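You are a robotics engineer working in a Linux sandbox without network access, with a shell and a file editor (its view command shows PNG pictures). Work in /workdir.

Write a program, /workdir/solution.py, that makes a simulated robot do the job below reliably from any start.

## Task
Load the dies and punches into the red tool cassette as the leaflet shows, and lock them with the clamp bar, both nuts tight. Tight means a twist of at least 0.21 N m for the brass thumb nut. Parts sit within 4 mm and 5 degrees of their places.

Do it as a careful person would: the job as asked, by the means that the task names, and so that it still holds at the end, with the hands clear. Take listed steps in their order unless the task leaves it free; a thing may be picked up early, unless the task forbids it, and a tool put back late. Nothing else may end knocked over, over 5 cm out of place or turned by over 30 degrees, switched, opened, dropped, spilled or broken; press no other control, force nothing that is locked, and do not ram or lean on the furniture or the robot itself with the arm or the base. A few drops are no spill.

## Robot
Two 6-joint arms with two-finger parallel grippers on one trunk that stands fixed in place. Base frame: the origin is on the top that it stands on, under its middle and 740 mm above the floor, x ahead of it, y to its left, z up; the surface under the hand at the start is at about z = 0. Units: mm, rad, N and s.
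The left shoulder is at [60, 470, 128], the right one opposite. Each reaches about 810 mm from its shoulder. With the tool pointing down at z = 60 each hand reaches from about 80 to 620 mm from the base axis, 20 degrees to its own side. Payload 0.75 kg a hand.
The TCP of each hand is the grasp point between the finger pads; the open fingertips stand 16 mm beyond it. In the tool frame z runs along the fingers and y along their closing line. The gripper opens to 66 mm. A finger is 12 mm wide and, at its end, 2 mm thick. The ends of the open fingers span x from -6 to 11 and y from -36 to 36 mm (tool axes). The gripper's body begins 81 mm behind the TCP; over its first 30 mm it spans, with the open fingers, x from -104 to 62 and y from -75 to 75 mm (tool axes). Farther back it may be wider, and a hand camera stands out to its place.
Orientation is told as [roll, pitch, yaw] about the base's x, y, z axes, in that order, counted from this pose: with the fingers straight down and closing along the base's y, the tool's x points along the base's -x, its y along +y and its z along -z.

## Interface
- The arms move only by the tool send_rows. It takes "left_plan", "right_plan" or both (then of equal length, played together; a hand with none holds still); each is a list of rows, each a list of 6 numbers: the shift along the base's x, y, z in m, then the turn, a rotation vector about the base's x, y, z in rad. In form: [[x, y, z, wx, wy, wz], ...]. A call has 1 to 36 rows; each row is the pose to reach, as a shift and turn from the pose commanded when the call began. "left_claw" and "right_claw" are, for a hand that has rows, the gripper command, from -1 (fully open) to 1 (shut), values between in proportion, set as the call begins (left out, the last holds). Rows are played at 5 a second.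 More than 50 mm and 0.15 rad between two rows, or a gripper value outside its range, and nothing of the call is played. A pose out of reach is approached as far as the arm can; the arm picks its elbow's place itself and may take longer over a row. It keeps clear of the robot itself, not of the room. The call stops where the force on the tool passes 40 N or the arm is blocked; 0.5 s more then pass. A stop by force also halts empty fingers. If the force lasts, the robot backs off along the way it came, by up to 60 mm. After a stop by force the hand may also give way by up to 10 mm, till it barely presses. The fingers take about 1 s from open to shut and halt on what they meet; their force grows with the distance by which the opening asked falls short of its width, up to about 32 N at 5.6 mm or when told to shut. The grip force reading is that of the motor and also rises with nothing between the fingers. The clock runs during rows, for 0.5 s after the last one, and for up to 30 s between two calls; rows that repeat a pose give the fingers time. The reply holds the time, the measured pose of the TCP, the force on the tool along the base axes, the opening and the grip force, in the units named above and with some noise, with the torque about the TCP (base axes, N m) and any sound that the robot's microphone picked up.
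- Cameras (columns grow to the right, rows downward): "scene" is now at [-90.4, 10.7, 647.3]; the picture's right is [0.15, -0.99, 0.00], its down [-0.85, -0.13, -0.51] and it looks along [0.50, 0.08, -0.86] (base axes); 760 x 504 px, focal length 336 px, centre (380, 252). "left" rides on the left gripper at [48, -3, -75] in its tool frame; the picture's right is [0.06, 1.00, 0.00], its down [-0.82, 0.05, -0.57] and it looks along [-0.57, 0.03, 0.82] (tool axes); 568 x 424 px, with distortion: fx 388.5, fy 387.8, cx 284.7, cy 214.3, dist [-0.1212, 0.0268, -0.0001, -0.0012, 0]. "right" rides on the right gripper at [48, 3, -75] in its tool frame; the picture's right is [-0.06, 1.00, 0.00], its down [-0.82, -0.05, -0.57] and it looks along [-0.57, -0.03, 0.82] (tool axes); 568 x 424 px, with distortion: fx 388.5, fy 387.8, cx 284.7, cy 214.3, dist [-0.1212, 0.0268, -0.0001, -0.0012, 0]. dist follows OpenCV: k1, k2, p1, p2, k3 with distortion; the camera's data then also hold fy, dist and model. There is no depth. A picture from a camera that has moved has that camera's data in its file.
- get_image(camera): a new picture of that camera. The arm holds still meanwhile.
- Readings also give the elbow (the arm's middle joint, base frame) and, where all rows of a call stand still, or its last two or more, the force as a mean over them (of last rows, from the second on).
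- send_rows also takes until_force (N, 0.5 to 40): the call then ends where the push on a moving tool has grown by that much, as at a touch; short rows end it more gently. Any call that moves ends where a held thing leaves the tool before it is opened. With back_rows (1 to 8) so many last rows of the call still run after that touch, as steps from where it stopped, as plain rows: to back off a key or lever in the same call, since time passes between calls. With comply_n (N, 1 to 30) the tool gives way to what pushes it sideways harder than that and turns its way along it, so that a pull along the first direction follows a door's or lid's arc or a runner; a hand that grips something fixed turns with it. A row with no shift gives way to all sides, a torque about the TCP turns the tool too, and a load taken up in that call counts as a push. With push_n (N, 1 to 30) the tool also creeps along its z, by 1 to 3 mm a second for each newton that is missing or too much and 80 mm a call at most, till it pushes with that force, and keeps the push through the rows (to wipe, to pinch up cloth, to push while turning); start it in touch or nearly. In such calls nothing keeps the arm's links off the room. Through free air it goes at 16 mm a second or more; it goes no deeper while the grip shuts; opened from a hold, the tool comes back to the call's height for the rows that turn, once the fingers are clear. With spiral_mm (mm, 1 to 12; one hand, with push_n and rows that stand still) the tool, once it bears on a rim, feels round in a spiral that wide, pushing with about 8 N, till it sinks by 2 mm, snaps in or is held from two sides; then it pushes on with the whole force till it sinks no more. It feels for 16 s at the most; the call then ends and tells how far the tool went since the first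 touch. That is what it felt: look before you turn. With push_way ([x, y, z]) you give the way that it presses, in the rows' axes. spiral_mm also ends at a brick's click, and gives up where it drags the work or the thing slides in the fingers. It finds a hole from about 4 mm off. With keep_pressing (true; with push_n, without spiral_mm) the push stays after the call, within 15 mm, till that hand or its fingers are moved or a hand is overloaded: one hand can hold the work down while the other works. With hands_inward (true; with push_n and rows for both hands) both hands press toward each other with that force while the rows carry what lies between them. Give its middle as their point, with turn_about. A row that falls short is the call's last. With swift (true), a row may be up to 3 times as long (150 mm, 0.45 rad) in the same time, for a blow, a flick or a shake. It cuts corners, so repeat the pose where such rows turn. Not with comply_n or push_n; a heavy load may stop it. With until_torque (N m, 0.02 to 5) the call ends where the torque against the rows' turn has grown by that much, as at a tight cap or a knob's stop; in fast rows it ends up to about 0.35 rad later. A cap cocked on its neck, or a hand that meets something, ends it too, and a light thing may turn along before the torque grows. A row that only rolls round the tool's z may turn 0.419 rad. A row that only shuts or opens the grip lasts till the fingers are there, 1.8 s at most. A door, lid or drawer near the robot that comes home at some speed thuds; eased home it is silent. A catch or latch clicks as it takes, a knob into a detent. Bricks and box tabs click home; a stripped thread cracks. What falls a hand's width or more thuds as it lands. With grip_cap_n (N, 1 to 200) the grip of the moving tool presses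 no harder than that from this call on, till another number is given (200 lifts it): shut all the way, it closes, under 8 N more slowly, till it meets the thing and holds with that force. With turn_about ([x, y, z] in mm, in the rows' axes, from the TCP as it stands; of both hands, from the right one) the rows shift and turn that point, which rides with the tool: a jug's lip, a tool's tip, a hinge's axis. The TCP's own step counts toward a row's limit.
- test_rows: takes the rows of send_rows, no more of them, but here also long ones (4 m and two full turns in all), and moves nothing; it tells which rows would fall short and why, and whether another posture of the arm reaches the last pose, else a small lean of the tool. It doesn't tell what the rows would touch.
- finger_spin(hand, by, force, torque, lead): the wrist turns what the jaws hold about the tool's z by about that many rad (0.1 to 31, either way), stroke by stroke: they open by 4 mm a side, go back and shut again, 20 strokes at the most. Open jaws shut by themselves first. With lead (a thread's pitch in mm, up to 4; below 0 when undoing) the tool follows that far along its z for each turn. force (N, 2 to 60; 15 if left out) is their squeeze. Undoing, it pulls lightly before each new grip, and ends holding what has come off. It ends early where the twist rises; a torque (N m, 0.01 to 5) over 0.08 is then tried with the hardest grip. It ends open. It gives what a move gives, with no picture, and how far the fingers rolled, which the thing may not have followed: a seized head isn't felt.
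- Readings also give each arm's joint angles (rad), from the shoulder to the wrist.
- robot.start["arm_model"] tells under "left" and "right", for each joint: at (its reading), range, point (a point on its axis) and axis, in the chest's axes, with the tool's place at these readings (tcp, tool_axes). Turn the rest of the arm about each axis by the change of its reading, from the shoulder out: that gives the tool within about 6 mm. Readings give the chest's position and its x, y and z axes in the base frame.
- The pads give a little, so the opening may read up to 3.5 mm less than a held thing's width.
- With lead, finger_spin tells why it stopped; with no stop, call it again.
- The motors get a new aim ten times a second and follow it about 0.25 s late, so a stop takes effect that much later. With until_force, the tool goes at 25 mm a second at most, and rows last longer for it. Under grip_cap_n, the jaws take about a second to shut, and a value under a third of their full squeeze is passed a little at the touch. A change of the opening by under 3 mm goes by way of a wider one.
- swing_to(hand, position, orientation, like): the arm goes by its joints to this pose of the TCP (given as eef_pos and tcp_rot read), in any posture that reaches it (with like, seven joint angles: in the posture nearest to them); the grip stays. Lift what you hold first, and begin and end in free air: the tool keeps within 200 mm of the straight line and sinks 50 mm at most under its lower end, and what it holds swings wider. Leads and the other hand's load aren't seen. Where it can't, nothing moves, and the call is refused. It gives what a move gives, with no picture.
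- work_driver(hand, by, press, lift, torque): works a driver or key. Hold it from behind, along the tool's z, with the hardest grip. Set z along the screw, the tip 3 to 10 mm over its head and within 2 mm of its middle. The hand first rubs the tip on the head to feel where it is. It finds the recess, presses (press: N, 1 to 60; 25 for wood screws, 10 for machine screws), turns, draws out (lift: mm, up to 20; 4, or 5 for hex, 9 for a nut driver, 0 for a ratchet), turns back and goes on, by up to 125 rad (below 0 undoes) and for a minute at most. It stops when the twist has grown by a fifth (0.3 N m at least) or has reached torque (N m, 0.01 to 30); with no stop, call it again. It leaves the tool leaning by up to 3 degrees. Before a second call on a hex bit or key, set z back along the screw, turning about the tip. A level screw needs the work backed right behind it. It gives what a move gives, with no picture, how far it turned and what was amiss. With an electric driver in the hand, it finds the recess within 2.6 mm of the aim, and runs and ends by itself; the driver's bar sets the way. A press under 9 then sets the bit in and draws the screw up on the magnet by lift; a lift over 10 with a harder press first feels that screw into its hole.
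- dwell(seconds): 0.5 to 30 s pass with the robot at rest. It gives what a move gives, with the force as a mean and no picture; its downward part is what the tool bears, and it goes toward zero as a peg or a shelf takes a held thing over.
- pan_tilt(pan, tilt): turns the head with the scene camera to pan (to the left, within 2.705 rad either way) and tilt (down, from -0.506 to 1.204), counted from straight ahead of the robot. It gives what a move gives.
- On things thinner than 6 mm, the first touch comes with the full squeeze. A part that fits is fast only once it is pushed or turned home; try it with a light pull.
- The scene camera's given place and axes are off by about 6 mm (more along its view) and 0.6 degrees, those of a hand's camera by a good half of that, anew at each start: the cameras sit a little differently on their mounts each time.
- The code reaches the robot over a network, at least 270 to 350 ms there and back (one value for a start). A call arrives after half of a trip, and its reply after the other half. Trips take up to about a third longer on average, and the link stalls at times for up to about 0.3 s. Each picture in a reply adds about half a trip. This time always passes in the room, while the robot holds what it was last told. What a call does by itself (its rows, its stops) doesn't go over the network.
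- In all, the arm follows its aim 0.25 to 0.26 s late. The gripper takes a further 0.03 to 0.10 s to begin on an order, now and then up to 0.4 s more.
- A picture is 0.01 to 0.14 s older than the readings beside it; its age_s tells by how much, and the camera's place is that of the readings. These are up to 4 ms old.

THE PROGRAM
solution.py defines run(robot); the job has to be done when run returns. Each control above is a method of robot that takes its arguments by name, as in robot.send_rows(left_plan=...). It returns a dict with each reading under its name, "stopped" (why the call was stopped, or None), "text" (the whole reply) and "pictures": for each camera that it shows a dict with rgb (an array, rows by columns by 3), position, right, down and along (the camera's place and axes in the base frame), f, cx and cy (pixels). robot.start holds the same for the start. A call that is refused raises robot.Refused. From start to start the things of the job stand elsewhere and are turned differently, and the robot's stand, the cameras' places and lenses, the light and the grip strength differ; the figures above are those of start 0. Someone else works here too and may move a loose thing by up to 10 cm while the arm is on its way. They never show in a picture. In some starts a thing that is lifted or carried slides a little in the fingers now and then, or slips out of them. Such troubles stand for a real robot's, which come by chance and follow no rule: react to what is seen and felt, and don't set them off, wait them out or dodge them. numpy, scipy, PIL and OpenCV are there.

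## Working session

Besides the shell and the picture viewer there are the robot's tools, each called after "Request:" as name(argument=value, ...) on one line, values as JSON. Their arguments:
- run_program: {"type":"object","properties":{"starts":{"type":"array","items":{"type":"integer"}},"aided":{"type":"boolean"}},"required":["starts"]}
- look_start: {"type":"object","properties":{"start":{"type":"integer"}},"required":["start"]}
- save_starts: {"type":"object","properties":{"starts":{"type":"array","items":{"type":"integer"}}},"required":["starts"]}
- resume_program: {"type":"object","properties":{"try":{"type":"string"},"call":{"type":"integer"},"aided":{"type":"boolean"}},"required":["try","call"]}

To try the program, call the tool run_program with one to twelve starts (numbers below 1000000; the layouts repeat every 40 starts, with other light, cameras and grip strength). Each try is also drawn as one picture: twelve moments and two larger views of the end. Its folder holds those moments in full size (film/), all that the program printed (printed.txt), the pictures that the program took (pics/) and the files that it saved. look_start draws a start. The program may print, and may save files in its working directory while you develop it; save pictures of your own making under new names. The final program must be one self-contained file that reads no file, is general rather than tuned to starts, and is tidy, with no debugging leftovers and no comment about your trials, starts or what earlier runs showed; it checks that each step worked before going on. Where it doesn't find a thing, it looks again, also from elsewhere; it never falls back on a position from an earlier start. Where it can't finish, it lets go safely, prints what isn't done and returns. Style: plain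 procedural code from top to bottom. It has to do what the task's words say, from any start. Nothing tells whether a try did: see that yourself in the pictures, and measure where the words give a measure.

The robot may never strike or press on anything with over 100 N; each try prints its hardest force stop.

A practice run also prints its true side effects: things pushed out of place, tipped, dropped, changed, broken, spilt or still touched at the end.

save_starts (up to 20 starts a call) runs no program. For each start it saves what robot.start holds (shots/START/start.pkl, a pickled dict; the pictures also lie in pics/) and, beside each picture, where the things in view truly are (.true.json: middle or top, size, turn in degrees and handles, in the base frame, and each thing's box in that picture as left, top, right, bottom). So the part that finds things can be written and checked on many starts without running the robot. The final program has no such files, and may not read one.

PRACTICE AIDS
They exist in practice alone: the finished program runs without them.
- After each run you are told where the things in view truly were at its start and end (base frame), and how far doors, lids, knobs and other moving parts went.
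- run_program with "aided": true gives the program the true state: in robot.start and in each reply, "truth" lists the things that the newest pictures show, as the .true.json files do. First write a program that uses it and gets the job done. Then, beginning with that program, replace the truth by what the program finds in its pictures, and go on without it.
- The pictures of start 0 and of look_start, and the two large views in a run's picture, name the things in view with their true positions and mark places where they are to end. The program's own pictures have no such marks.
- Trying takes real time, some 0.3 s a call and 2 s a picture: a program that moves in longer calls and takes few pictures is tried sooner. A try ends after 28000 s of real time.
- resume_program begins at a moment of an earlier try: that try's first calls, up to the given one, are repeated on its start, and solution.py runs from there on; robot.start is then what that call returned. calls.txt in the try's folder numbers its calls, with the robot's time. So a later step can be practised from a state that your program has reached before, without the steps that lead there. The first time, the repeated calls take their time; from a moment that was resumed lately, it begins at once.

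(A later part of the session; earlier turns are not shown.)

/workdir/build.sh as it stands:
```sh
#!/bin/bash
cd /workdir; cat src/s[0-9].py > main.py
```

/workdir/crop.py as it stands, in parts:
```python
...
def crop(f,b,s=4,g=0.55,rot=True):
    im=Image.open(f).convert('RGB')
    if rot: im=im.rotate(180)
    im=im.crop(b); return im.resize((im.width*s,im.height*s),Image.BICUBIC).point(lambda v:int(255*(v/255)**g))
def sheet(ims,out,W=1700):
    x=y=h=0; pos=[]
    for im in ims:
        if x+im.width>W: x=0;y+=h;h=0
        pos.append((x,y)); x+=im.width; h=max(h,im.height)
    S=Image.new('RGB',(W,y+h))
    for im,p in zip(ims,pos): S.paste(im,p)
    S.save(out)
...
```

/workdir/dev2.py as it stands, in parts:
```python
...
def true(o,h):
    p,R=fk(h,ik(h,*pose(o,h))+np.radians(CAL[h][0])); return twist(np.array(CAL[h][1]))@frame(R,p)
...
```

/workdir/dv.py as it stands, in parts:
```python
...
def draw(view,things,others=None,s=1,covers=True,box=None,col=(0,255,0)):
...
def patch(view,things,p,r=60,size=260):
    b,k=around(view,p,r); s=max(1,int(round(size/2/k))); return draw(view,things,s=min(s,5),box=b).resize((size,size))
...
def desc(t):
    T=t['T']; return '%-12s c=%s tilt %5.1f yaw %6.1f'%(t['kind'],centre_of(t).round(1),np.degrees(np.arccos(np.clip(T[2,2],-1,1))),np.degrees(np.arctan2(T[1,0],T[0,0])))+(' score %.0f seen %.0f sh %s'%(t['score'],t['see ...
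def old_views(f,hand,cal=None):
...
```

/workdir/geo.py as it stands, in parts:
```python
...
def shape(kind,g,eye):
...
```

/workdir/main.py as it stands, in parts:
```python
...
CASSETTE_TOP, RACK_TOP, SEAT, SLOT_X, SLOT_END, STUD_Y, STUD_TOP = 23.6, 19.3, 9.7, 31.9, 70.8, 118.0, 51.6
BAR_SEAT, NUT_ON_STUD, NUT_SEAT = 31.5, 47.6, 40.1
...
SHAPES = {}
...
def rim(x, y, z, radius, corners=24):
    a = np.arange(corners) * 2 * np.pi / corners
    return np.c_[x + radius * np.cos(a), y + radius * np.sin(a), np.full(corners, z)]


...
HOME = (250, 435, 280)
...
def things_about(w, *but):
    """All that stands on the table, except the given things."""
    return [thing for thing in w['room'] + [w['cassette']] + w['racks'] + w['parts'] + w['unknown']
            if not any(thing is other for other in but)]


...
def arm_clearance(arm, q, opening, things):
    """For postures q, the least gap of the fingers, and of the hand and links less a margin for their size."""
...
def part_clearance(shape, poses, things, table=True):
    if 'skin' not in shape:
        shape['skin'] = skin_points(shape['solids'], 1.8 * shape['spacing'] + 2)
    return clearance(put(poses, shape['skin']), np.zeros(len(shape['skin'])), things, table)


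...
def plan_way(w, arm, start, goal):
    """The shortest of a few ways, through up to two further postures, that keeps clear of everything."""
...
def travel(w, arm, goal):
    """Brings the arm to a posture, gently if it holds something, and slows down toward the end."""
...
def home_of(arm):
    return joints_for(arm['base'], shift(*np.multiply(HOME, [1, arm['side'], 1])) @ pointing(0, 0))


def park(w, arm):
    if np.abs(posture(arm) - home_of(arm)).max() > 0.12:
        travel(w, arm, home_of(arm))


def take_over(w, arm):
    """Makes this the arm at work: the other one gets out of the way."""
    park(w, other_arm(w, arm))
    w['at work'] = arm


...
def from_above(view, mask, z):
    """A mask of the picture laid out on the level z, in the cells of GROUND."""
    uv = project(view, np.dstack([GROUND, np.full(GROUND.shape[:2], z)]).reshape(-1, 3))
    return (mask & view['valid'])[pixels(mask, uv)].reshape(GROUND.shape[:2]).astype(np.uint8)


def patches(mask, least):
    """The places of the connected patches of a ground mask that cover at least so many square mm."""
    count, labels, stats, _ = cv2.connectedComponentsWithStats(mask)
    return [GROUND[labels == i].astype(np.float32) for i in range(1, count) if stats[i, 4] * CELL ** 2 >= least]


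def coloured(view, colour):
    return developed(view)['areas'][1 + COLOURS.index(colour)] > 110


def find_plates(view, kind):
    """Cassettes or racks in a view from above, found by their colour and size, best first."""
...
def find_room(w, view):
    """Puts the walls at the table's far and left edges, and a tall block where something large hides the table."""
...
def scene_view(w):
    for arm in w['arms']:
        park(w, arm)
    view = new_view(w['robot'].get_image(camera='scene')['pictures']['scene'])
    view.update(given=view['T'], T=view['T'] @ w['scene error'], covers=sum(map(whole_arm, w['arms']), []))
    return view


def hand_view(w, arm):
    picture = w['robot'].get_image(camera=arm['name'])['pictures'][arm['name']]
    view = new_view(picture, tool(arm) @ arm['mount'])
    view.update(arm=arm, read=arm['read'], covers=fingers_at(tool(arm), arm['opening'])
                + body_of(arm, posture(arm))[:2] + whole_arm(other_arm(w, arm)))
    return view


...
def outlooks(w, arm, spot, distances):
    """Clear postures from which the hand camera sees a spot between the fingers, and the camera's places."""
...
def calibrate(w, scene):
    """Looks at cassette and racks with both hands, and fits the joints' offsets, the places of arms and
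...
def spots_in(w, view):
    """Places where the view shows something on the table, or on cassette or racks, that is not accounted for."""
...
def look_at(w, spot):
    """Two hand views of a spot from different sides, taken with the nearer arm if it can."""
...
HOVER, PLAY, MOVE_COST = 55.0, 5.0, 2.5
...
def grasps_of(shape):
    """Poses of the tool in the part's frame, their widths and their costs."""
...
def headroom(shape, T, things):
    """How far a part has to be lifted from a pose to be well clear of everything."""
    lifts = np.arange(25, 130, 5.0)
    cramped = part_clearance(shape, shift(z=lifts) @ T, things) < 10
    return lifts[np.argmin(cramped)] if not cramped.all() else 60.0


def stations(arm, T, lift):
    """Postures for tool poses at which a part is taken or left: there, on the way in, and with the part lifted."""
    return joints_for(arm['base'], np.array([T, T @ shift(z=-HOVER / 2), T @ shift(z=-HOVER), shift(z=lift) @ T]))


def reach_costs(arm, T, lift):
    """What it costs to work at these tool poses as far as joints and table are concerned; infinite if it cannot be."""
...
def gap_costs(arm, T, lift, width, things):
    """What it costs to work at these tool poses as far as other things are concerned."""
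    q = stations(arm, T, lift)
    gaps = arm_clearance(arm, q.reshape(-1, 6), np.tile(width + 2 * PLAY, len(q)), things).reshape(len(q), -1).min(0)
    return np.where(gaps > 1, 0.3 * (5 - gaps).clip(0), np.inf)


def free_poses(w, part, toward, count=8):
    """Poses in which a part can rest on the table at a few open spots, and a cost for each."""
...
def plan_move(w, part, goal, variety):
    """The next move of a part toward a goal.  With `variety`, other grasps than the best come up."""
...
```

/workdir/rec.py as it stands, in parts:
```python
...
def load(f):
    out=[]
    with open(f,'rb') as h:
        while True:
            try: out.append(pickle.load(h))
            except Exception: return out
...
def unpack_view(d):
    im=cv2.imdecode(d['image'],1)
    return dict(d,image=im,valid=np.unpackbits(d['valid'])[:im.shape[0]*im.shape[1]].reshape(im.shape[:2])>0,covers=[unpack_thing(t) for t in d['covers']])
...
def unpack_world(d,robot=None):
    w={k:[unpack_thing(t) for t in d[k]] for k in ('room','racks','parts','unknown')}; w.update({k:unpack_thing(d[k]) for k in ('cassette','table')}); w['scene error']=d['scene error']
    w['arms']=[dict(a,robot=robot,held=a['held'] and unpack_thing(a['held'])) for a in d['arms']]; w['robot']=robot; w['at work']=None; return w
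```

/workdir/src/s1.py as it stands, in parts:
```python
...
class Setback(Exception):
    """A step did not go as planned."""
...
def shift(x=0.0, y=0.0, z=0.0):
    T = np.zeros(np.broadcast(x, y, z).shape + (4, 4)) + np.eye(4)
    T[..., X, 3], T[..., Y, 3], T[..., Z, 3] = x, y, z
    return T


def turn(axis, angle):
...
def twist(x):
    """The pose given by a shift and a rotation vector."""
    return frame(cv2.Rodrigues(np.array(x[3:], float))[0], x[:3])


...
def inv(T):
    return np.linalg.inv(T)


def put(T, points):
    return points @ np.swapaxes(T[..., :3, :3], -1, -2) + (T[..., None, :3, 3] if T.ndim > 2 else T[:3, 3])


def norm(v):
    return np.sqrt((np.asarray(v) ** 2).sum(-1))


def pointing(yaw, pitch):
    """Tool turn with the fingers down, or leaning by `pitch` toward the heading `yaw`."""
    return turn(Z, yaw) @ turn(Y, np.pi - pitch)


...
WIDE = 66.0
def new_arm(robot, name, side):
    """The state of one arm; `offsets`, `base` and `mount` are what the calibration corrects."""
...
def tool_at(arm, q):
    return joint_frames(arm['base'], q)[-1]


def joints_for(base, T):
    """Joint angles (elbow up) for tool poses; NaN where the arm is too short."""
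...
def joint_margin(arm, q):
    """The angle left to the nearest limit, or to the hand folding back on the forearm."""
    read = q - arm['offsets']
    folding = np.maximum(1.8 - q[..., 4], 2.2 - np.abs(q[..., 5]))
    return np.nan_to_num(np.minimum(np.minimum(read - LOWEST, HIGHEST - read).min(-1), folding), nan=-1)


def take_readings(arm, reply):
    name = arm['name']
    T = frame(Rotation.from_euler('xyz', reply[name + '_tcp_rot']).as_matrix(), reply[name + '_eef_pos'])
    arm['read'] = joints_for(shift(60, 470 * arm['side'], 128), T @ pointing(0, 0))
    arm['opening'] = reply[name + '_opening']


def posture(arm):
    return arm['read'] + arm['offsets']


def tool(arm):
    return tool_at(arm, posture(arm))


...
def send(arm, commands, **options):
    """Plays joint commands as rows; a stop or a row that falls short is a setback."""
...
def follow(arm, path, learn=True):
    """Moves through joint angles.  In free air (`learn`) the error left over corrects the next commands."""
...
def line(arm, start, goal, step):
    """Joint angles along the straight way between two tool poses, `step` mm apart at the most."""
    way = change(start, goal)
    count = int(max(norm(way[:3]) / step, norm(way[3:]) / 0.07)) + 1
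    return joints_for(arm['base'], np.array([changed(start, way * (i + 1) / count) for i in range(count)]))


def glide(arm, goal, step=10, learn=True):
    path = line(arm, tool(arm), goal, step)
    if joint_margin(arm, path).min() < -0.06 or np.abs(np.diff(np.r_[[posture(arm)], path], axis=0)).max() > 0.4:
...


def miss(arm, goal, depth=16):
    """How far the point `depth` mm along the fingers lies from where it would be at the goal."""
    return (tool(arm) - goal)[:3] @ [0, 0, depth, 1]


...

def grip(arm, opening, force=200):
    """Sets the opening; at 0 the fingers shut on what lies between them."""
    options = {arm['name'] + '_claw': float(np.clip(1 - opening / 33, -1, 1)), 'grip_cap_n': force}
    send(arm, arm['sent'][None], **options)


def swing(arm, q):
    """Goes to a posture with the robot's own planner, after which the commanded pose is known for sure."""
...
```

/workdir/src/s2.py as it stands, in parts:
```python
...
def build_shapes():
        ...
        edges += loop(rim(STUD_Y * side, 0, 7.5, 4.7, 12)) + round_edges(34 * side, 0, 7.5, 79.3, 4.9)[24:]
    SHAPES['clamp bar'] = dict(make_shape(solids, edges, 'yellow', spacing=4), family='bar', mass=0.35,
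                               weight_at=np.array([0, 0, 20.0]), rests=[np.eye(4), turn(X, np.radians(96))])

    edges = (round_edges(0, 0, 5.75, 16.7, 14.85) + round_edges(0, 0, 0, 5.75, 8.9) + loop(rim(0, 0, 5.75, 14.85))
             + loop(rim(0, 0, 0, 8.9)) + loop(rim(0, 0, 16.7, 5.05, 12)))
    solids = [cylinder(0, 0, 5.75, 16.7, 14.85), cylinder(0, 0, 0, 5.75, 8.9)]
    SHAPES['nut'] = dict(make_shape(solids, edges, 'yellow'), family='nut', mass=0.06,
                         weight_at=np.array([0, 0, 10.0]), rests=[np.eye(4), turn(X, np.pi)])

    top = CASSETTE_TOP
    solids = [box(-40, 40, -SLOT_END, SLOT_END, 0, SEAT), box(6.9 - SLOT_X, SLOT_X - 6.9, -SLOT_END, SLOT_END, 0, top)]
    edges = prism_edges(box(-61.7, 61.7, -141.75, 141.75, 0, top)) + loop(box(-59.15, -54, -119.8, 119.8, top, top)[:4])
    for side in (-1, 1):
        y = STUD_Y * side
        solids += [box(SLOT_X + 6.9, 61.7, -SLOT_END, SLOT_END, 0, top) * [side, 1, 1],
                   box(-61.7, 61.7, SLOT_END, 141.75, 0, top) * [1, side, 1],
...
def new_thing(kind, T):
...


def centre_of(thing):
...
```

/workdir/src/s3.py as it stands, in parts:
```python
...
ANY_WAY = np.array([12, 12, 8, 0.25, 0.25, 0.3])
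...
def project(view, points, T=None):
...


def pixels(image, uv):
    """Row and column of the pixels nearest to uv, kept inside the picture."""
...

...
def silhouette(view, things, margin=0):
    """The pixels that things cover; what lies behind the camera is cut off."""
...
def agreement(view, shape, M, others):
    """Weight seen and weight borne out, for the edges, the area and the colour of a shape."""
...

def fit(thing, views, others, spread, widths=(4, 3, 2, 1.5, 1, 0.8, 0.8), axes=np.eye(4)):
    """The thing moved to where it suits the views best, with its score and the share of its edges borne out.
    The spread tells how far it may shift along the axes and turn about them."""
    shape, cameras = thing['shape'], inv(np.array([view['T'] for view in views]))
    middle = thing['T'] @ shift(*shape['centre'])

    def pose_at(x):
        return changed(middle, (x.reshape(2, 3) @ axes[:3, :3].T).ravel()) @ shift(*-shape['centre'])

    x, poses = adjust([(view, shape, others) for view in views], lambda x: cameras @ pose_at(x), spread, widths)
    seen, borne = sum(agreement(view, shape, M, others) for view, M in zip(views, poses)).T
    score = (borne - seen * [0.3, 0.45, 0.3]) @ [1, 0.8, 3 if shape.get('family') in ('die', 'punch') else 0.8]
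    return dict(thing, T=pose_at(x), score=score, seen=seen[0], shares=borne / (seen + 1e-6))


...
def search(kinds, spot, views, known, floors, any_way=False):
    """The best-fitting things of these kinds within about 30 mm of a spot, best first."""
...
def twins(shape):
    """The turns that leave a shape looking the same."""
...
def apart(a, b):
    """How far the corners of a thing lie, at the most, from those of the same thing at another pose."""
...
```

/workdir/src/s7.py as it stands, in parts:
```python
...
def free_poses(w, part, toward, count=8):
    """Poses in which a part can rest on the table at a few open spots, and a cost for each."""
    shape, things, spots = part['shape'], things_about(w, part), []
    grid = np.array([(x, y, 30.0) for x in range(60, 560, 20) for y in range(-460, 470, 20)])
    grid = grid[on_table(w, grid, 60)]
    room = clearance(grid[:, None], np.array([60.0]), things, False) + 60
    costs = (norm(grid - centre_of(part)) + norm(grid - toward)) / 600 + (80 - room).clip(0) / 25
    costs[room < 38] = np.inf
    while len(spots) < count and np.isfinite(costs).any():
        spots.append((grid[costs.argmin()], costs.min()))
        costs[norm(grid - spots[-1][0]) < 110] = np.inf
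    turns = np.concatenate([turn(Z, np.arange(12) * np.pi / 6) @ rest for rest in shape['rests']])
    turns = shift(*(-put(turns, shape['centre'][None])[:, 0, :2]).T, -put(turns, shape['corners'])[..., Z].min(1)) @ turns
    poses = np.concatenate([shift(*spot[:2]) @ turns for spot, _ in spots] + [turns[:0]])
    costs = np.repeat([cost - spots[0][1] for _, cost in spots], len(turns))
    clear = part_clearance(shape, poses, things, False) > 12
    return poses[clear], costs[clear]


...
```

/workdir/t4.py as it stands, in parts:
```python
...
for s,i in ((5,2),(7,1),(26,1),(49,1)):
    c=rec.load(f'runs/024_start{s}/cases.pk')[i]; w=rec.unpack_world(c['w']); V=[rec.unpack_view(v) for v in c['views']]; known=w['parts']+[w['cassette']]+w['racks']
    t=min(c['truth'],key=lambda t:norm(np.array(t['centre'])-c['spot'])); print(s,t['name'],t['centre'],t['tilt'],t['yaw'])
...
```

```bash
cd /workdir; python3 - <<'EOF'
def sub(f,a,b):
    s=open(f).read(); assert s.count(a)==1,(f,a,s.count(a)); open(f,'w').write(s.replace(a,b))
s=open('src/s1.py').read()
a=s.index('def miss('); b=s.index('def grip(')
s=s[:a]+'''def miss(arm, goal):
    """How far the fingertips, or the foot of the held part, lie from where they would be at the goal."""
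    return (tool(arm) - goal)[:3] @ (arm['held']['grip'][:, 3] if arm['held'] else [0, 0, 16, 1])


def settle(arm, goal, within=0.7):
    for _ in range(3):
        if norm(miss(arm, goal) * [1, 1, 0.5]) > within:
            glide(arm, goal)


def feel_along(arm, aims, way, learn=True):
    """Goes from aim to aim in the direction `way`; False as soon as something holds the tool back."""
    for aim in aims:
        extra = arm['extra']
        glide(arm, aim, 4.5, learn)
        if miss(arm, aim) @ way < -3:
            arm['extra'] = extra
            return False
    return True


'''+s[b:]
open('src/s1.py','w').write(s)
sub('src/s1.py',"""    arm['opening'] = reply[name + '_opening']
""","""    arm['opening'], arm['twist'] = reply[name + '_opening'], reply[name + '_ft_torque'][Z]
""")
sub('src/s3.py',"score=score, seen=seen[0], shares","score=score, seen=seen, shares")
sub('dv.py',"t['score'],t['seen'],t['shares'])","t['score'],np.ravel(t['seen'])[0],t['shares'])")
EOF
cat > src/s6.py <<'EOF'
# ----------------------------------------------------------------------------------- finding the parts

STOCK = ['clamp bar', 'ear punch', 'ear punch', 'orange punch', 'blue punch', 'green die', 'red die', 'blue die',
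         'yellow die', 'nut', 'nut']


def missing(w):
    left = list(STOCK)
    for part in w['parts']:
        left.remove(part['kind'])
    return left


def forget(w, part):
    w['parts'] = [other for other in w['parts'] if other is not part]


def screens(w, part=None):
    """The things that may hide a part."""
    return [other for other in w['parts'] + [w['cassette']] + w['racks'] if other is not part]


def convincing(thing):
    return thing['seen'][0] > 25 and thing['shares'][0] > 0.47 and thing['score'] > 0


def or_askew(thing, views, others, widths):
    """A fitted thing, or the same at another height and tilt if that suits the views clearly better."""
    loose = fit(thing, views, others, ANY_WAY, widths)
    return loose if loose['score'] > 1.08 * thing['score'] + 3 and apart(loose, thing) > 2 else thing


def floors_at(w, spot):
    """The heights on which something may rest near a spot."""
    floors = [0]
    for plate in [w['cassette']] + w['racks']:
        if (np.abs(put(inv(plate['T']), spot)) < plate['shape']['half'] + 20)[:2].all():
            floors += [plate['shape']['top'], SEAT]
            if plate is w['cassette'] and len(w['parts']) > 9:
                floors += [BAR_SEAT, NUT_SEAT, NUT_ON_STUD, 68.5]
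    return floors


def recognise(w, spot, views):
    """The part that the views show at a spot, if any."""
    known, wanted = screens(w), sorted(set(missing(w)))
    bar, small = [kind for kind in wanted if kind == 'clamp bar'], [kind for kind in wanted if kind != 'clamp bar']
    for kinds, any_way in ((bar, False), (sorted(set(STOCK[1:])), False), (small, True), (bar, True)):
        for part in search(kinds, spot, views, known, floors_at(w, spot), any_way)[:1] if kinds else []:
            part = or_askew(part, views, known, FROM_AFAR)
            if part['kind'] == 'ear punch':
                turned = fit(dict(part, T=part['T'] @ turn(Z, np.pi)), views, known, ANY_WAY * 0.1)
                part = max(part, turned, key=lambda part: part['score'])
            if convincing(part) and part_clearance(part['shape'], part['T'][None], known)[0] > -3:
                return part
    return None


def still_there(w, part, scene):
    seen, borne = agreement(scene, part['shape'], inv(scene['T']) @ part['T'], screens(w, part) + w['room'][:3])[1]
    return borne > 0.55 * seen - 0.5


def overviews(w, scene):
    """The scene view, then views of the table from above with the hands."""
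    yield scene
    for arm in w['arms']:
        for x, y in ((440, 480), (440, 230), (280, 40), (150, 250), (0, 170)):
            spot = np.array([x, y * arm['side'], 0.0])
            q, eyes = outlooks(w, arm, spot, [290, 340])
            take_over(w, arm)
            for best in np.argsort(-eyes[:, Z])[:5]:
                if plan_way(w, arm, posture(arm), q[best]):
                    travel(w, arm, q[best])
                    yield hand_view(w, arm)
                    break


def next_spot(w, view, tried):
    """Where to look next: at the bar, then at the nearest thing not accounted for, then where a part was lost."""
    arm, yellow = w['at work'], from_above(view, coloured(view, 'yellow') & ~silhouette(view, w['room'], 2), 5)
    spots = [np.r_[patch.mean(0), 24] for patch in patches(yellow, 3000) if 'clamp bar' in missing(w)]
    spots += sorted((spot for spot, _ in spots_in(w, view)), key=lambda spot: norm(spot - tool(arm)[:3, 3])
                    + 1000 * (spot[Y] * arm['side'] < 0) + 3000 * (spot[X] > w['cassette']['T'][X, 3] + 330))
    return next((spot for spot in spots + w['lost at'] if all(norm(spot - other) > 25 for other in tried)), None)


def look_over(w):
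    """Brings the list of parts up to date: forgets those that have gone, and finds those that are missing."""
    scene, tried, looks = scene_view(w), [], 0
    w['parts'] = [part for part in w['parts'] if still_there(w, part, scene)]
    w['unknown'] = [new_thing('unseen', np.eye(4))]
    for view in overviews(w, scene):
        while missing(w) and looks < 30 and (spot := next_spot(w, view, tried)) is not None:
            part, looks = recognise(w, spot, look_at(w, spot) + [view]), looks + 1
            if part is None:
                tried.append(spot)
                continue
            if part['kind'] not in missing(w):
                forget(w, min((other for other in w['parts'] if other['kind'] == part['kind']), key=lambda other: other['shares'][0]))
            w['parts'].append(part)
        if not missing(w):
            break
    for arm in w['arms']:
        park(w, arm)
    strange = [spot for spot, size in spots_in(w, scene) if size > 0.5 and all(norm(spot - centre_of(part)) > 90 for part in w['parts'])]
    w['unknown'], w['lost at'] = [new_thing('unknown', shift(*spot[:2])) for spot in strange], []


EOF
sed -i 's/^ANY_WAY = \(.*\)$/ANY_WAY = \1\nFROM_AFAR, CLOSE_UP = (4, 3, 2, 1.5, 1, 0.8, 0.8), (9, 7, 5, 3.5, 2.5, 1.8, 1.3, 1, 1)/; s/widths=(4, 3, 2, 1.5, 1, 0.8, 0.8), axes/widths=FROM_AFAR, axes/' src/s3.py
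cat > src/s8.py <<'EOF'
# -------------------------------------------------------------------------------------------- handling

NEARBY = np.array([2.5, 2.5, 0.6, 0.01, 0.01, 0.05])
IN_HAND = np.array([4, 1.5, 4, 0.015, 0.12, 0.015])
NUDGES = [(0, 0), (0, 0), (0.8, 0), (-0.8, 0), (0, 0.8), (0, -0.8), (1.3, 0.5), (-1.3, -0.5)]
DOWN = np.array([0, 0, -1])


def holds(arm):
    return -5 < arm['opening'] - arm['held']['width'] < 3


def pick(w, part, move):
    """Looks at the part from close by, takes it and lifts it."""
    arm, name = move['arm'], part['kind']
    take_over(w, arm)
    grip(arm, move['width'] + 2 * PLAY)
    travel(w, arm, joints_for(arm['base'], part['T'] @ move['grasp'] @ shift(z=-HOVER)))
    part.update(fit(part, [hand_view(w, arm)], screens(w, part), NEARBY, CLOSE_UP))
    goal, lift = part['T'] @ move['grasp'], headroom(part['shape'], part['T'], things_about(w, part))
    forget(w, part)
    if not convincing(part):
        raise Setback('the %s is not where it was' % name)
    if not feel_along(arm, goal @ shift(z=[-39, -26, -13, 0]), goal[:3, Z]):
        raise Setback('the fingers meet something on the way to the ' + name)
    settle(arm, goal, 1.0)
    grip(arm, 0)
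    arm['held'] = dict(part, grip=inv(tool(arm)) @ part['T'], width=move['width'], mass=part['shape']['mass'])
    if not holds(arm):
        raise Setback('the fingers do not hold the ' + name)
    glide(arm, shift(z=lift) @ tool(arm), 5, learn=False)


def look_in_hand(w, arm):
    """Finds out how the held part sits between the fingers now."""
    view, held, T = hand_view(w, arm), arm['held'], tool(arm)
    if not holds(arm):
        raise Setback('the %s has slipped out' % held['kind'])
    for slides in (product((-5, 0, 5), (0, 6), (-0.12, 0, 0.12)), product((-10, -4, 4, 10), (0, 7, 14, 21), (-0.5, -0.25, 0, 0.25, 0.5))):
        guesses = [T @ shift(x, 0, z + 9) @ turn(Y, angle) @ shift(z=-9) @ held['grip'] for x, z, angle in slides]
        best = max((fit(dict(held, T=G), [view], [], IN_HAND, CLOSE_UP, T) for G in guesses), key=lambda part: part['score'])
        if convincing(best):
            held['grip'] = inv(T) @ best['T']
            return True
    return False


def lower(arm, entry, goal, height):
    """Lowers the held part from a height over the entry pose, slides it to the goal and seats it there."""
    hold = inv(arm['held']['grip'])
    heights = np.linspace(height, 2.5, int(height / 9) + 2)[1:]
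    if not feel_along(arm, shift(z=heights) @ entry @ hold, DOWN):
        return False
    push = (goal - entry)[:3, 3]
    if push.any():
        push = push / norm(push)
        glide(arm, shift(*2.5 * (push - DOWN)) @ goal @ hold, 2, learn=False)
    glide(arm, shift(*push + 1.5 * DOWN) @ goal @ hold, 2, learn=False)
    return miss(arm, goal @ hold)[Z] < 2


def let_go(w, arm):
    """Lets the part bear its own weight, opens and draws back."""
    held, arm['held'] = arm['held'], None
    w['lost at'] = [np.r_[(tool(arm) @ held['grip'])[:2, 3], 24]]
    follow(arm, posture(arm)[None], learn=False)
    grip(arm, held['width'] + 8)
    glide(arm, tool(arm) @ shift(z=-HOVER), 7)


def set_down(w, arm, entry, goal, exact):
    """Carries the held part over the entry pose and puts it down at the goal; then looks where it stands."""
    held = arm['held']
    top = height = headroom(held['shape'], entry, things_about(w))
    travel(w, arm, joints_for(arm['base'], shift(z=height) @ entry @ inv(held['grip'])))
    for nudge in NUDGES if exact else NUDGES[:2]:
        height = min(top, miss(arm, entry @ inv(held['grip']))[Z] + 14)
        if miss(arm, entry @ inv(held['grip']))[Z] < top - 6:
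            glide(arm, shift(z=height) @ entry @ inv(held['grip']), 4)
        if not look_in_hand(w, arm) and exact:
            raise Setback('the %s is not to be made out in the hand' % held['kind'])
        if lower(arm, entry @ shift(*nudge), goal @ shift(*nudge), height):
            break
    else:
        if exact:
            raise Setback('the %s does not go in' % held['kind'])
    let_go(w, arm)
    view, others = hand_view(w, arm), screens(w)
    part = fit(new_thing(held['kind'], goal), [view], others, NEARBY * [1, 1, 0.5, 0.5, 0.5, 0.5], CLOSE_UP)
    part = or_askew(part, [view], others, CLOSE_UP)
    if convincing(part):
        w['parts'].append(part)


def put_aside(w, arm):
    """Puts the held part down on an open spot of the table."""
    held = arm['held']
    part = dict(held, T=tool(arm) @ held['grip'])
    poses, costs = free_poses(w, part, part['T'][:3, 3])
    T, lift = poses @ inv(held['grip']), np.full(len(poses), 30.0)
    costs = costs + reach_costs(arm, T, lift) + MOVE_COST * (poses[:, Z, Z] < 0.9)
    for i in np.argsort(costs)[:min(60, np.isfinite(costs).sum())]:
        if (np.isfinite(gap_costs(arm, T[[i]], lift[[i]], np.array([held['width']]), things_about(w))[0])
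                and plan_way(w, arm, posture(arm), stations(arm, T[i], 30)[3])):
            return set_down(w, arm, poses[i], poses[i], False)
    feel_along(arm, shift(z=-np.arange(8, 400, 8.0)) @ tool(arm), DOWN)
    let_go(w, arm)


def recover(w):
    """After a setback: gets the hand into free air and empty."""
    arm = w['at work']
    if arm['held'] and not holds(arm):
        w['lost at'], arm['held'] = [np.r_[(tool(arm) @ arm['held']['grip'])[:2, 3], 24]], None
    arm['extra'] = np.zeros(6)
    if not arm['held']:
        grip(arm, min(max(arm['opening'] + 6, 20), WIDE))
    lift = max(140 - tool(arm)[Z, 3], 25)
    for goal in (shift(z=lift) @ tool(arm), tool(arm) @ shift(z=-40), shift(z=20) @ tool(arm)):
        if joint_margin(arm, line(arm, tool(arm), goal, 10)).min() > 0:
            glide(arm, goal, 8, learn=False)
            break
    swing(arm, posture(arm))
    if arm['held']:
        put_aside(w, arm)


# ------------------------------------------------------------------------------------------------ nuts

SPIN, TIGHT_READING = 2.6, 0.38


def over_stud(arm, stud, height, spin=None):
    """Postures with the fingers straight down along a stud, closing across the cassette unless a spin is given."""
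    q = joints_for(arm['base'], stud @ shift(z=height) @ pointing(np.pi / 2, 0))
    q[..., 5] = (q[..., 5] + np.pi / 2) % np.pi - np.pi / 2 if spin is None else spin
    return q


def take_nut(arm, stud, height, spin):
    """From above the stud, takes the nut so that the hand pushes it to no side."""
    swing(arm, over_stud(arm, stud, 100, spin))
    follow(arm, over_stud(arm, stud, np.array([90, 82, 76, 73]), spin))
    if not feel_along(arm, tool_at(arm, over_stud(arm, stud, np.array([height]), spin)), DOWN):
        raise Setback('the fingers meet something on the way to the nut')
    settle(arm, tool_at(arm, over_stud(arm, stud, height, spin)))
    grip(arm, 0)
    if not 25 < arm['opening'] < 33:
        raise Setback('the fingers do not hold the nut')
    arm['way'] = np.eye(6)[5]
    follow(arm, posture(arm)[None], learn=False)


def leave_nut(arm, stud):
    grip(arm, 39)
    follow(arm, over_stud(arm, stud, np.array([72, 80, 90, 100]), posture(arm)[5]), learn=False)


def screw_down(w, nut, stud):
    """Runs a nut down its stud stroke by stroke, then tightens it from a deeper grip till the wrist feels the twist."""
    arm = max(w['arms'], key=lambda arm: min(joint_margin(arm, over_stud(arm, stud, np.array([57, 100]))).min(), 0.3)
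              - norm(arm['base'][:3, 3] - stud[:3, 3]) / 5000)
    take_over(w, arm)
    grip(arm, 39)
    travel(w, arm, over_stud(arm, stud, 100))
    felt, turned = 0, 0
    for stroke in range(16):
        nut.update(fit(nut, [hand_view(w, arm)], screens(w, nut), NEARBY * [0.2, 0.2, 4, 1, 1, 0.1], CLOSE_UP))
        left = nut['T'][Z, 3] - NUT_SEAT
        if not convincing(nut) or norm((nut['T'] - stud)[:2, 3]) > 3:
            forget(w, nut)
            raise Setback('the nut is not on its stud')
        if felt >= 2 and left < 1.2:
            return
        near_seat = left < 2 or turned > 30
        if not felt:
            take_nut(arm, stud, max(NUT_SEAT + left + 20, 66), -SPIN)
            try:
                send(arm, arm['sent'] + np.outer(np.linspace(0, 2 * SPIN, 37 if near_seat else 17)[1:], np.eye(6)[5]),
                     **({'until_torque': 0.25} if near_seat else {}))
            except Setback:
                near_seat = True
            turned += posture(arm)[5] + SPIN
            leave_nut(arm, stud)
        if felt or near_seat and (left < 0.8 or posture(arm)[5] < SPIN - 0.3 or turned > 38):
            take_nut(arm, stud, 58 + stroke % 3, over_stud(arm, stud, 60)[5] - 0.25)
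            twists = []
            while len(twists) < 4 and max(twists, default=0) < TIGHT_READING:
                send(arm, arm['sent'] + np.outer([0.06, 0.12, 0.12], np.eye(6)[5]))
                twists.append(abs(arm['twist']))
            felt = felt + 1 if max(twists) >= TIGHT_READING else 0
            leave_nut(arm, stud)
    raise Setback('the nut does not come tight')


EOF
cat > src/s9.py <<'EOF'
# --------------------------------------------------------------------------------------------- the job

def place(kind, x, y, z, heading=1):
    """A place in the cassette's frame; parts in a slot are pushed home along their heading, where an ear points too."""
    return dict(kind=kind, T=shift(x, y, z) @ turn(Z, heading * np.pi / 2), tight=False, tries=0)


def leaflet():
    far = [('ear punch', 50, 1), ('ear punch', -50, -1), ('orange punch', 12.5, 1), ('blue punch', -17.5, 1)]
    near = [('green die', 50), ('red die', 20), ('blue die', -15), ('yellow die', -55)]
    return ([place(kind, SLOT_X, y, SEAT, heading) for kind, y, heading in far]
            + [place(kind, -SLOT_X, y, SEAT) for kind, y in near] + [place('clamp bar', 0, 0, BAR_SEAT)]
            + [place('nut', 0, y, NUT_ON_STUD) for y in (STUD_Y, -STUD_Y)])


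def occupant(w, place):
    """The part that sits in a place as it should."""
    for part in w['parts']:
        if part['kind'] == place['kind']:
            offs = inv(w['cassette']['T'] @ place['T']) @ part['T'] @ twins(part['shape'])
            off = offs[offs[:, X, X].argmax()]
            low = NUT_SEAT - NUT_ON_STUD if part['kind'] == 'nut' else 0
            if norm(off[:2, 3]) < 3.3 and low - 2 < off[Z, 3] < 2 and off[Z, Z] > np.cos(0.06) and (
                    off[X, X] > np.cos(0.06) or part['kind'] == 'nut'):
                return part
    return None


def way_in(w, place):
    """The pose over which a part comes down and the pose at which it ends: in a slot, flush with what is ahead."""
    T = w['cassette']['T'] @ place['T']
    if SHAPES[place['kind']]['family'] not in ('die', 'punch'):
        return T, T
    middle, half = put(inv(T), w['cassette']['T'][:3, 3])[X], SHAPES[place['kind']]['length'] / 2
    ahead, behind = middle + SLOT_END - half, middle - SLOT_END + half
    for part in filter(None, (occupant(w, other) for other in w['places'] if other is not place)):
        x, y, _ = put(inv(T), part['T'][:3, 3])
        if abs(y) < 5 and x > 0:
            ahead = min(ahead, x - part['shape']['length'] / 2 - half)
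        elif abs(y) < 5:
            behind = max(behind, x + part['shape']['length'] / 2 + half)
    if ahead - behind < 8:
        return [T @ shift(x=(ahead + behind) / 2)] * 2
    return T @ shift(x=ahead - 4), T @ shift(x=ahead)


def fill(w, place):
    """Makes the next move toward filling a place."""
    settled = [occupant(w, other) for other in w['places']]
    loose = [part for part in w['parts'] if part['kind'] == place['kind'] and not any(part is other for other in settled)]
    if not loose:
        raise Setback('no %s is to be found' % place['kind'])
    entry, goal = way_in(w, place)
    loose.sort(key=lambda part: (norm(centre_of(part) - goal[:3, 3]) > 90, -put(inv(w['cassette']['T']), centre_of(part))[Y] * place['T'][Y, 3]))
    for part in loose:
        move = plan_move(w, part, goal, min(0.5 * place['tries'], 3))
        if move:
            pick(w, part, move)
            if move['last']:
                twin = inv(goal) @ move['goal']
                return set_down(w, move['arm'], entry @ twin, move['goal'], True)
            return set_down(w, move['arm'], move['goal'], move['goal'], False)
    raise Setback('there is no way to bring the %s to its place' % place['kind'])


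def undone(w):
    return [place for place in w['places'] if not occupant(w, place) or place['kind'] == 'nut' and not place['tight']]


def work(w):
    """Takes the leaflet's steps in order, each time starting from what is seen."""
    look_over(w)
    while undone(w) and undone(w)[0]['tries'] < 9:
        place = undone(w)[0]
        nut = occupant(w, place)
        try:
            if nut:
                screw_down(w, nut, w['cassette']['T'] @ shift(*place['T'][:2, 3]))
                place['tight'] = True
            else:
                fill(w, place)
        finally:
            place['tries'] += 1
        look_over(w)


def get_ready(w):
    """Parks the arms, finds cassette, racks and room, and calibrates arms and cameras."""
    for arm in w['arms']:
        start = tool(arm)
        glide(arm, shift(HOME[X], start[Y, 3], HOME[Z]) @ pointing(0, 0), 40, learn=False)
        swing(arm, home_of(arm))
    for pan, tilt in ((0, 1.05), (0.3, 0.95), (-0.3, 0.95)):
        w['robot'].pan_tilt(pan=pan, tilt=tilt)
        scene = scene_view(w)
        cassettes = find_plates(scene, 'cassette')
        if cassettes:
            break
    else:
        raise Setback('the cassette is not to be seen')
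    w.update(cassette=cassettes[0], racks=find_plates(scene, 'rack'))
    find_room(w, scene)
    calibrate(w, scene)
    find_room(w, scene)


def new_world(robot):
    return {'robot': robot, 'arms': [new_arm(robot, 'left', 1), new_arm(robot, 'right', -1)], 'at work': None,
            'scene error': np.eye(4), 'parts': [], 'unknown': [new_thing('unseen', np.eye(4))], 'lost at': [],
            'places': leaflet(), 'random': np.random.default_rng(0)}


def carry_out(w):
    for setbacks in range(25):
        try:
            if setbacks:
                recover(w)
            work(w)
            break
        except (Setback, w['robot'].Refused) as trouble:
            print('Setback:', trouble)


def run(robot):
    build_shapes()
    w = new_world(robot)
    get_ready(w)
    carry_out(w)
    for place in undone(w):
        print('Not done:', place['kind'])
EOF
./build.sh
cat > tplan.py <<'EOF'
from dv import *
import rec,sys
build_shapes(); W=pickle.load(open('worlds.pk','rb'))
def world(s):
    w=rec.unpack_world(W[s]); w.update({'places':leaflet(),'random':np.random.default_rng(0),'lost at':[]})
    for a in w['arms']: a['read']=home_of(a); a['sent']=a['read']
    for p in w['parts']:
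        for _ in range(20):
            g=lambda T:part_clearance(p['shape'],T,things_about(w,p),False)
            if g(p['T'][None])[0]>0: break
            a=np.arange(8)*np.pi/4; c=shift(np.cos(a),np.sin(a))@p['T']; p['T']=c[g(c).argmax()]
    return w
if __name__=='__main__':
  for s in map(int,sys.argv[1:]):
    w=world(s); out=[]; t0=time.time()
    class Done(Exception): pass
    def pick(w,part,move):
        G=move['grasp']; out.append('%s%s%s%d/%.0f:%.1f'%('' if move['last'] else '*',''.join(x[0] for x in part['kind'].split()),move['arm']['name'][0].upper(),np.degrees(np.arccos(-G[2,2])),move['width'],move['cost'])); part['T']=move['goal']
    main.pick=pick; main.set_down=lambda *a:None
    for pl in w['places']:
        for k in range(5):
            if occupant(w,pl): break
            try: main.fill(w,pl)
            except Setback as e:
                out.append('FAIL(%s)'%pl['kind']); p=[p for p in w['parts'] if p['kind']==pl['kind'] and not any(p is occupant(w,o) for o in w['places'])][0]; out.append(desc(p)); p['T']=way_in(w,pl)[1]; break
        else: out.append('LOOP')
    print(s,'%.0fs'%(time.time()-t0),' '.join(out),flush=True)
EOF
python3 tplan.py 0 1 2 5
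```

```text
0 13s *epR0/26:5.0 epL0/26:2.5 epR0/26:2.5 opR14/26:2.7 bpR7/26:2.6 FAIL(green die) green die    c=[211.  476.   16.7] tilt  98.0 yaw   12.0 *rdL89/26:8.3 rdL52/26:4.5 FAIL(blue die) blue die     c=[345.  485.   16.7] tilt  98.0 yaw  -14.0 ydL0/26:2.5 cbL0/15:2.5 nL0/30:2.8 nR0/30:2.8
1 8s epR0/26:2.8 epR7/26:2.7 opR0/26:2.5 bpR0/26:2.5 gdL0/26:2.5 rdL7/26:2.6 bdL29/26:3.0 ydL22/26:2.8 cbR0/15:2.5 nL0/30:2.8 nR0/30:2.8
2 9s epR15/26:2.7 *epR67/40:6.6 epR0/26:2.5 opR14/26:2.7 bpR7/26:2.6 gdL0/26:2.5 rdL0/26:2.9 bdL0/26:2.5 ydL0/26:2.5 cbL7/15:2.6 nL0/30:2.8 nR0/30:2.8
5 23s epR0/26:2.5 *epR67/40:6.5 epR0/26:2.5 *opR67/34:6.5 opR0/26:2.5 *bpR37/24:6.7 bpR0/26:2.5 gdL15/26:2.7 rdR0/26:2.5 bdR0/26:2.5 ydR29/26:3.0 cbR22/15:2.8 nL7/30:3.1 nR7/30:3.2
```

```bash
cd /workdir; cat > t5.py <<'EOF'
from tplan import *
s=int(sys.argv[1]); w=world(s)
for k in sys.argv[2:]:
  for part in [p for p in w['parts'] if p['kind']==k]:
    print(desc(part)); G,wd,c=grasps_of(part['shape']); things=things_about(w,part); lift=headroom(part['shape'],part['T'],things)
    for a in w['arms']:
        T=part['T']@G; r=reach_costs(a,T,np.full(len(G),lift)); ok=np.flatnonzero(np.isfinite(r))
        if not len(ok): continue
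        g=gap_costs(a,T[ok],np.full(len(ok),lift),wd[ok],things); print(a['name'],'lift',lift,'reach',len(ok),'gap ok',np.isfinite(g).sum())
        q=stations(a,T[ok],np.full(len(ok),lift))
        for t in things+[None]:
            gg=arm_clearance(a,q.reshape(-1,6),np.tile(wd[ok]+10,4),[t] if t else []).reshape(4,-1).min(0)
            if t is None: print('   table',(gg<1).sum())
            elif ((gg<1)&(arm_clearance(a,q.reshape(-1,6),np.tile(wd[ok]+10,4),[]).reshape(4,-1).min(0)>1)).any(): print('   ',t['kind'],centre_of(t),(gg<1).sum(),'best %.1f'%gg.max())
        for i in ok[np.isfinite(g)][:6]:
            st=stations(a,T[i],lift); print('     way',bool(plan_way(w,dict(a,opening=wd[i]+10),home_of(a),st[2])),st[2])
EOF
python3 t5.py 0 'green die' 'blue die'
```

```text
green die    c=[211.  476.   16.7] tilt  98.0 yaw   12.0
left lift 25.0 reach 104 gap ok 22
    arm base [ 19.5 470.   77.5] 75 best 6.7
    wall [346.5 819.  450. ] 30 best 12.4
    rack [303.05 323.93   9.55] 7 best 12.4
   table 0
     way True [-0.33 -0.49  2.57  0.23  1.21 -2.21]
     way True [-0.47 -0.39  2.54  0.31  1.25 -2.39]
     way True [-0.48 -0.39  2.53  0.31  1.26 -2.39]
     way True [-0.49 -0.37  2.54  0.31  1.24  0.73]
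     way True [-0.5  -0.37  2.53  0.3   1.26  0.73]
     way True [-0.59 -0.27  2.51  0.36  1.31 -2.54]
blue die     c=[345.  485.   16.7] tilt  98.0 yaw  -14.0
left lift 25.0 reach 104 gap ok 65
    wall [346.5 819.  450. ] 32 best 12.4
    rack [303.05 323.93   9.55] 7 best 12.4
   table 0
     way True [ 0.35  0.06  2.08 -0.35  1.25  2.32]
     way True [ 0.35  0.06  2.08 -0.35  1.26  2.32]
     way True [ 0.26 -0.01  2.13 -0.26  1.17  2.2 ]
     way True [ 0.27 -0.01  2.12 -0.26  1.18  2.2 ]
     way True [ 0.18 -0.06  2.17 -0.14  1.1  -1.08]
     way True [ 0.18 -0.06  2.16 -0.14  1.11 -1.08]
```

```bash
cd /workdir; cat > t6.py <<'EOF'
from tplan import *
s=int(sys.argv[1]); w=world(s); part=[p for p in w['parts'] if p['kind']==sys.argv[2]][0]
pl=[p for p in w['places'] if p['kind']==sys.argv[2]][0]
keep=main.plan_way
def pw(w,arm,a,b):
    r=keep(w,arm,a,b); print('plan_way',arm['name'],bool(arm['held']),a,b,bool(r)); return r
main.plan_way=pw
kc=main.cheapest_chains; n=[0]
def cc(*a):
    r=kc(*a); n[0]+=1
    if n[0]%2==0 and (n[0]<12 or n[0]%30==0): print(n[0]//2,'ahead',r[0][0],'finite nodes',np.isfinite(r[0]).sum(),len(r[0]),np.isfinite(a[0]).sum())
    return r
main.cheapest_chains=cc
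t=time.time(); m=main.plan_move(w,part,way_in(w,pl)[1],0); print(time.time()-t,m and {k:v for k,v in m.items() if k!='arm'})
EOF
python3 t6.py 0 'blue die' | head -40
```

```text
1 ahead 3.833578097820282 finite nodes 3 3 788
2 ahead inf finite nodes 2 3 754
3 ahead 3.833578097820282 finite nodes 288 291 37220
4 ahead inf finite nodes 287 291 37164
0.9276342391967773 None
```

```bash
cd /workdir; python3 - <<'EOF'
def sub(f,a,b):
    s=open(f).read(); assert s.count(a)==1,(f,a,s.count(a)); open(f,'w').write(s.replace(a,b))
sub('src/s7.py',"""    turns = np.concatenate([turn(Z, np.arange(12) * np.pi / 6) @ rest for rest in shape['rests']])
""","""    rests = shape['rests'] + [rest @ turn(Z, np.pi) for rest in shape['rests'] if abs(rest[Z, Z]) < 0.9 and not shape.get('ear')]
    turns = np.concatenate([turn(Z, np.arange(12) * np.pi / 6) @ rest for rest in rests])
""")
sub('src/s2.py',"rests=[np.eye(4), turn(X, np.pi)])","rests=[np.eye(4), turn(X, np.pi), turn(Y, np.pi / 2)])")
EOF
./build.sh; (python3 tplan.py $(seq 0 2 39) > /tmp/a.txt &  python3 tplan.py $(seq 1 2 39) > /tmp/b.txt; wait); sort -n /tmp/a.txt /tmp/b.txt | python3 -c "
import sys,re
for l in sys.stdin:
    p=l.split(); print(' '.join(x for x in p if not re.match(r'^[a-z]+[LR]\d+/\d+:(2\.\d|3\.[0-3])$',x)))
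"
```

```text
0 31s *epR0/26:5.0 *gdL127/40:7.9 gdL45/40:3.7 *rdL89/26:8.3 rdL52/26:4.5 *bdL97/50:9.7 *bdL45/50:6.2
1 15s
2 11s *epR67/40:6.6
3 17s *bpR105/24:10.2 *bpR67/24:6.5
4 31s *gdL90/40:9.9 *gdL45/40:6.2 *bdL82/50:10.1 *bdL45/50:6.2 *ydL119/26:7.5 ydL37/26:3.7
5 27s *epR67/40:6.5 *opR67/34:6.5 *bpR37/24:6.7
6 11s
7 20s FAIL(ear punch) ear punch c=[ 257.2 -148.2 14. ] tilt 101.0 yaw -85.0 *opR119/34:10.5 *opR67/34:7.0 nR37/30:4.5
8 19s *bdL119/50:9.8 *bdL44/50:6.2
9 19s *bpR67/24:7.6 nL7/30:3.7
10 18s *ydL112/30:9.8 *ydL44/30:6.2
11 13s ydR29/26:3.4
12 13s opL29/26:3.5
13 26s *gdL97/40:8.0 gdL44/40:3.7 *rdL82/26:8.4 rdL52/26:4.5
14 12s
15 13s
16 13s
17 16s
18 17s *opR67/34:6.7
19 12s
20 17s FAIL(blue punch) blue punch c=[ 389. -113. 13.7] tilt 102.0 yaw -13.0
21 13s
22 15s epR59/40:5.8 rdL37/26:5.2
23 12s nL22/30:3.4
24 16s epR45/40:3.9 opR44/14:4.1 bpR29/26:4.0 *gdL112/40:8.6 gdL45/40:3.7
25 13s
26 13s *bpR67/24:6.5
27 12s epR15/26:3.4 epR59/40:5.1
28 21s nL15/30:4.5
29 14s *ydL0/26:5.3
30 19s *bdL97/50:9.9 *bdL44/50:6.2
31 13s
32 15s *bdL67/50:7.0
33 28s *epR14/26:5.2 *rdL67/26:7.4 *bdL112/50:10.9 *bdL44/50:6.2 nL22/30:3.4
34 14s FAIL(yellow die) yellow die c=[189. 476. 16.7] tilt 98.0 yaw 13.0
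35 16s *epR67/40:7.2 opR29/26:3.4
36 16s *epR112/40:10.2 *epR67/40:6.5
37 11s epR52/40:4.8
38 13s *ydL97/30:9.7 *ydL45/30:6.2
39 11s
```

```bash
cd /workdir; python3 t5.py 7 'ear punch' | grep -v "way True"; python3 t5.py 20 'blue punch'| grep -v "way True"; python3 t5.py 34 'yellow die'| grep -v "way True"; python3 - <<'EOF'
from PIL import Image
from crop import sheet
import json
ims=[]
for s,n in ((7,'ear punch'),(20,'blue-banded punch'),(34,'yellow-banded die')):
    t=[t for t in json.load(open(f'shots/{s}/pics/000_scene.true.json'))['things'] if t['name']==n and t['tilt']>0][0]; print(t)
    b=t['box']; x,y=(b[0]+b[2])//2,(b[1]+b[3])//2
    ims.append(Image.open(f'shots/{s}/pics/000_scene.png').convert('RGB').crop((x-60,y-50,x+60,y+50)).resize((480,400),Image.BICUBIC).point(lambda v:int(255*(v/255)**.6)))
sheet(ims,'/tmp/o.png',1440)
EOF
```

```text
ear punch    c=[ 257.2 -148.2   14. ] tilt 101.0 yaw  -85.0
right lift 30.0 reach 101 gap ok 0
    cassette [292.97  39.96  26.08] 11 best 6.6
    rack [ 302.92 -259.34    9.72] 101 best 0.8
    clamp bar [413.  40.  46.] 4 best 11.5
   table 0
ear punch    c=[116.   35.   40.2] tilt   0.0 yaw -178.0
left lift 25.0 reach 132 gap ok 66
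    pole [-48.5   0.  300. ] 60 best 57.2
    cassette [292.97  39.96  26.08] 6 best 58.8
   table 0
right lift 25.0 reach 140 gap ok 74
    pole [-48.5   0.  300. ] 60 best 57.2
    cassette [292.97  39.96  26.08] 6 best 58.8
   table 0
blue punch   c=[ 389.  -113.    13.7] tilt 102.0 yaw  -13.0
left lift 35.0 reach 22 gap ok 0
    cassette [302.53  28.99  26.74] 17 best 2.0
    clamp bar [436. -73.  46.] 22 best -6.1
   table 0
right lift 35.0 reach 76 gap ok 0
    cassette [302.53  28.99  26.74] 73 best 1.6
    rack [ 315.91 -279.07   10.19] 11 best 11.4
    clamp bar [436. -73.  46.] 42 best 8.9
   table 0
yellow die   c=[189.  476.   16.7] tilt  98.0 yaw   13.0
left lift 35.0 reach 58 gap ok 0
    arm base [ 19.5 470.   77.5] 58 best -5.5
    wall [349.13 822.58 450.  ] 20 best 11.3
    rack [303.95 327.16   9.66] 3 best 11.3
   table 0
{'name': 'ear punch', 'centre': [260.0, -154.0, 24.0], 'size': [52.0, 36.0, 80.0], 'yaw': -85.0, 'tilt': 101, 'foot_top_z': [-11.0, 58.0], 'box': [446, 265, 485, 313]}
{'name': 'blue-banded punch', 'centre': [389.0, -113.0, 14.0], 'size': [25.0, 36.0, 80.0], 'yaw': -13.0, 'tilt': 102, 'foot_top_z': [-12.0, 40.0], 'box': [428, 181, 466, 200]}
{'name': 'yellow-banded die', 'centre': [189.0, 476.0, 17.0], 'size': [30.0, 36.0, 59.0], 'yaw': 13.0, 'tilt': 98, 'foot_top_z': [-5.0, 39.0], 'box': [146, 288, 181, 311]}
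```

View /tmp/o.png

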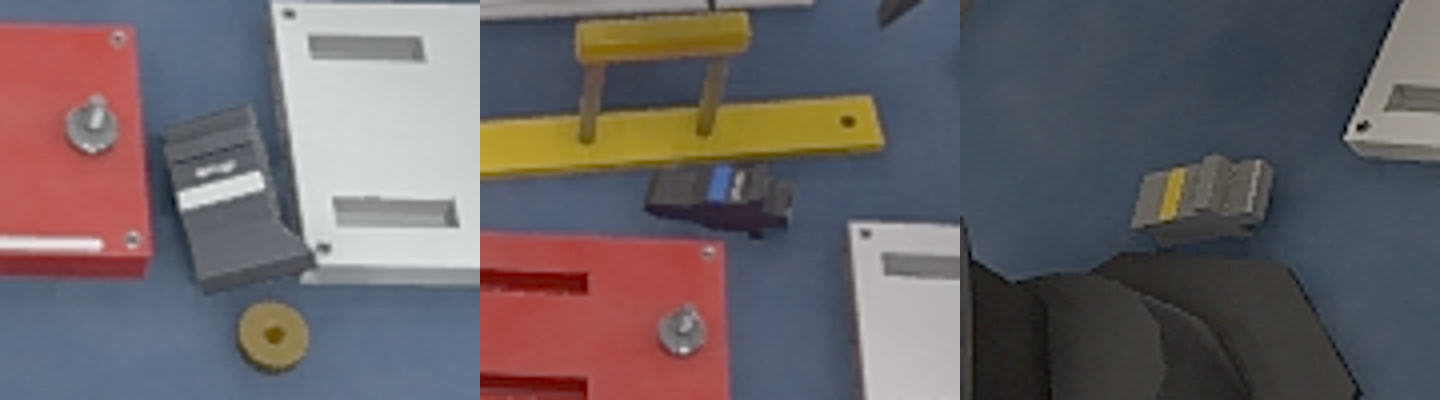

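```bash
cd /workdir; cat > t7.py <<'EOF'
from dv import *
import rec
build_shapes(); ims=[]
for s in (0,42,43,46,50,51,26,5):
    C=rec.load(f'runs/024_start{s}/cases.pk')
    for c in C:
        w=rec.unpack_world(c['w'])
        for v in c['views']:
            v=rec.unpack_view(v)
            if v['f']<350: continue
            for b in w['room'][1:3]:
                p=b['T'][:3,3]+[95,0,10]; Q=put(inv(v['T']),p); uv=project(v,p)
                if Q[2]>50 and 100<uv[0]<520 and 40<uv[1]<330 and len(ims)<4:
                    im=np.array(draw(v,[],covers=False))
                    for r,z,col in ((114,0,(255,0,0)),(100,0,(0,255,0)),(100,20,(0,255,255))):
                        im[pixels(im,project(v,put(b['T'],rim(0,0,z,r,180))))]=col
                    ims.append(Image.fromarray(im)); print(s,c['call'],v['T'][:3,3])
c=rec.load('runs/024_start0/cases.pk')[0]; w=rec.unpack_world(c['w']); v=rec.unpack_view(c['views'][-1])
for b in w['room'][1:3]:
    g=np.stack(np.meshgrid(np.arange(-150,150,.75),np.arange(-150,150,.75),indexing='ij'),-1)[::-1,::-1]
    for z in (0,20):
        P=put(b['T'],np.dstack([g,np.full(g.shape[:2],z)]).reshape(-1,3)); uv=project(v,P).reshape(400,400,2).astype(np.float32)
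        im=(255*(cv2.remap(v['image'],uv,None,cv2.INTER_CUBIC)/255.)**.5).astype(np.uint8)
        for r in (100,114): cv2.circle(im,(200,200),int(r/.75),(255,0,0))
        ims.append(Image.fromarray(im))
sheet(ims,'/tmp/o.png',1600)
EOF
python3 t7.py
```

```text
0 68 [ 70.25  64.27 196.  ]
0 73 [296.24 326.48 196.65]
0 83 [ 327.17 -292.43  194.54]
0 92 [ 523.06 -284.73  193.64]
```

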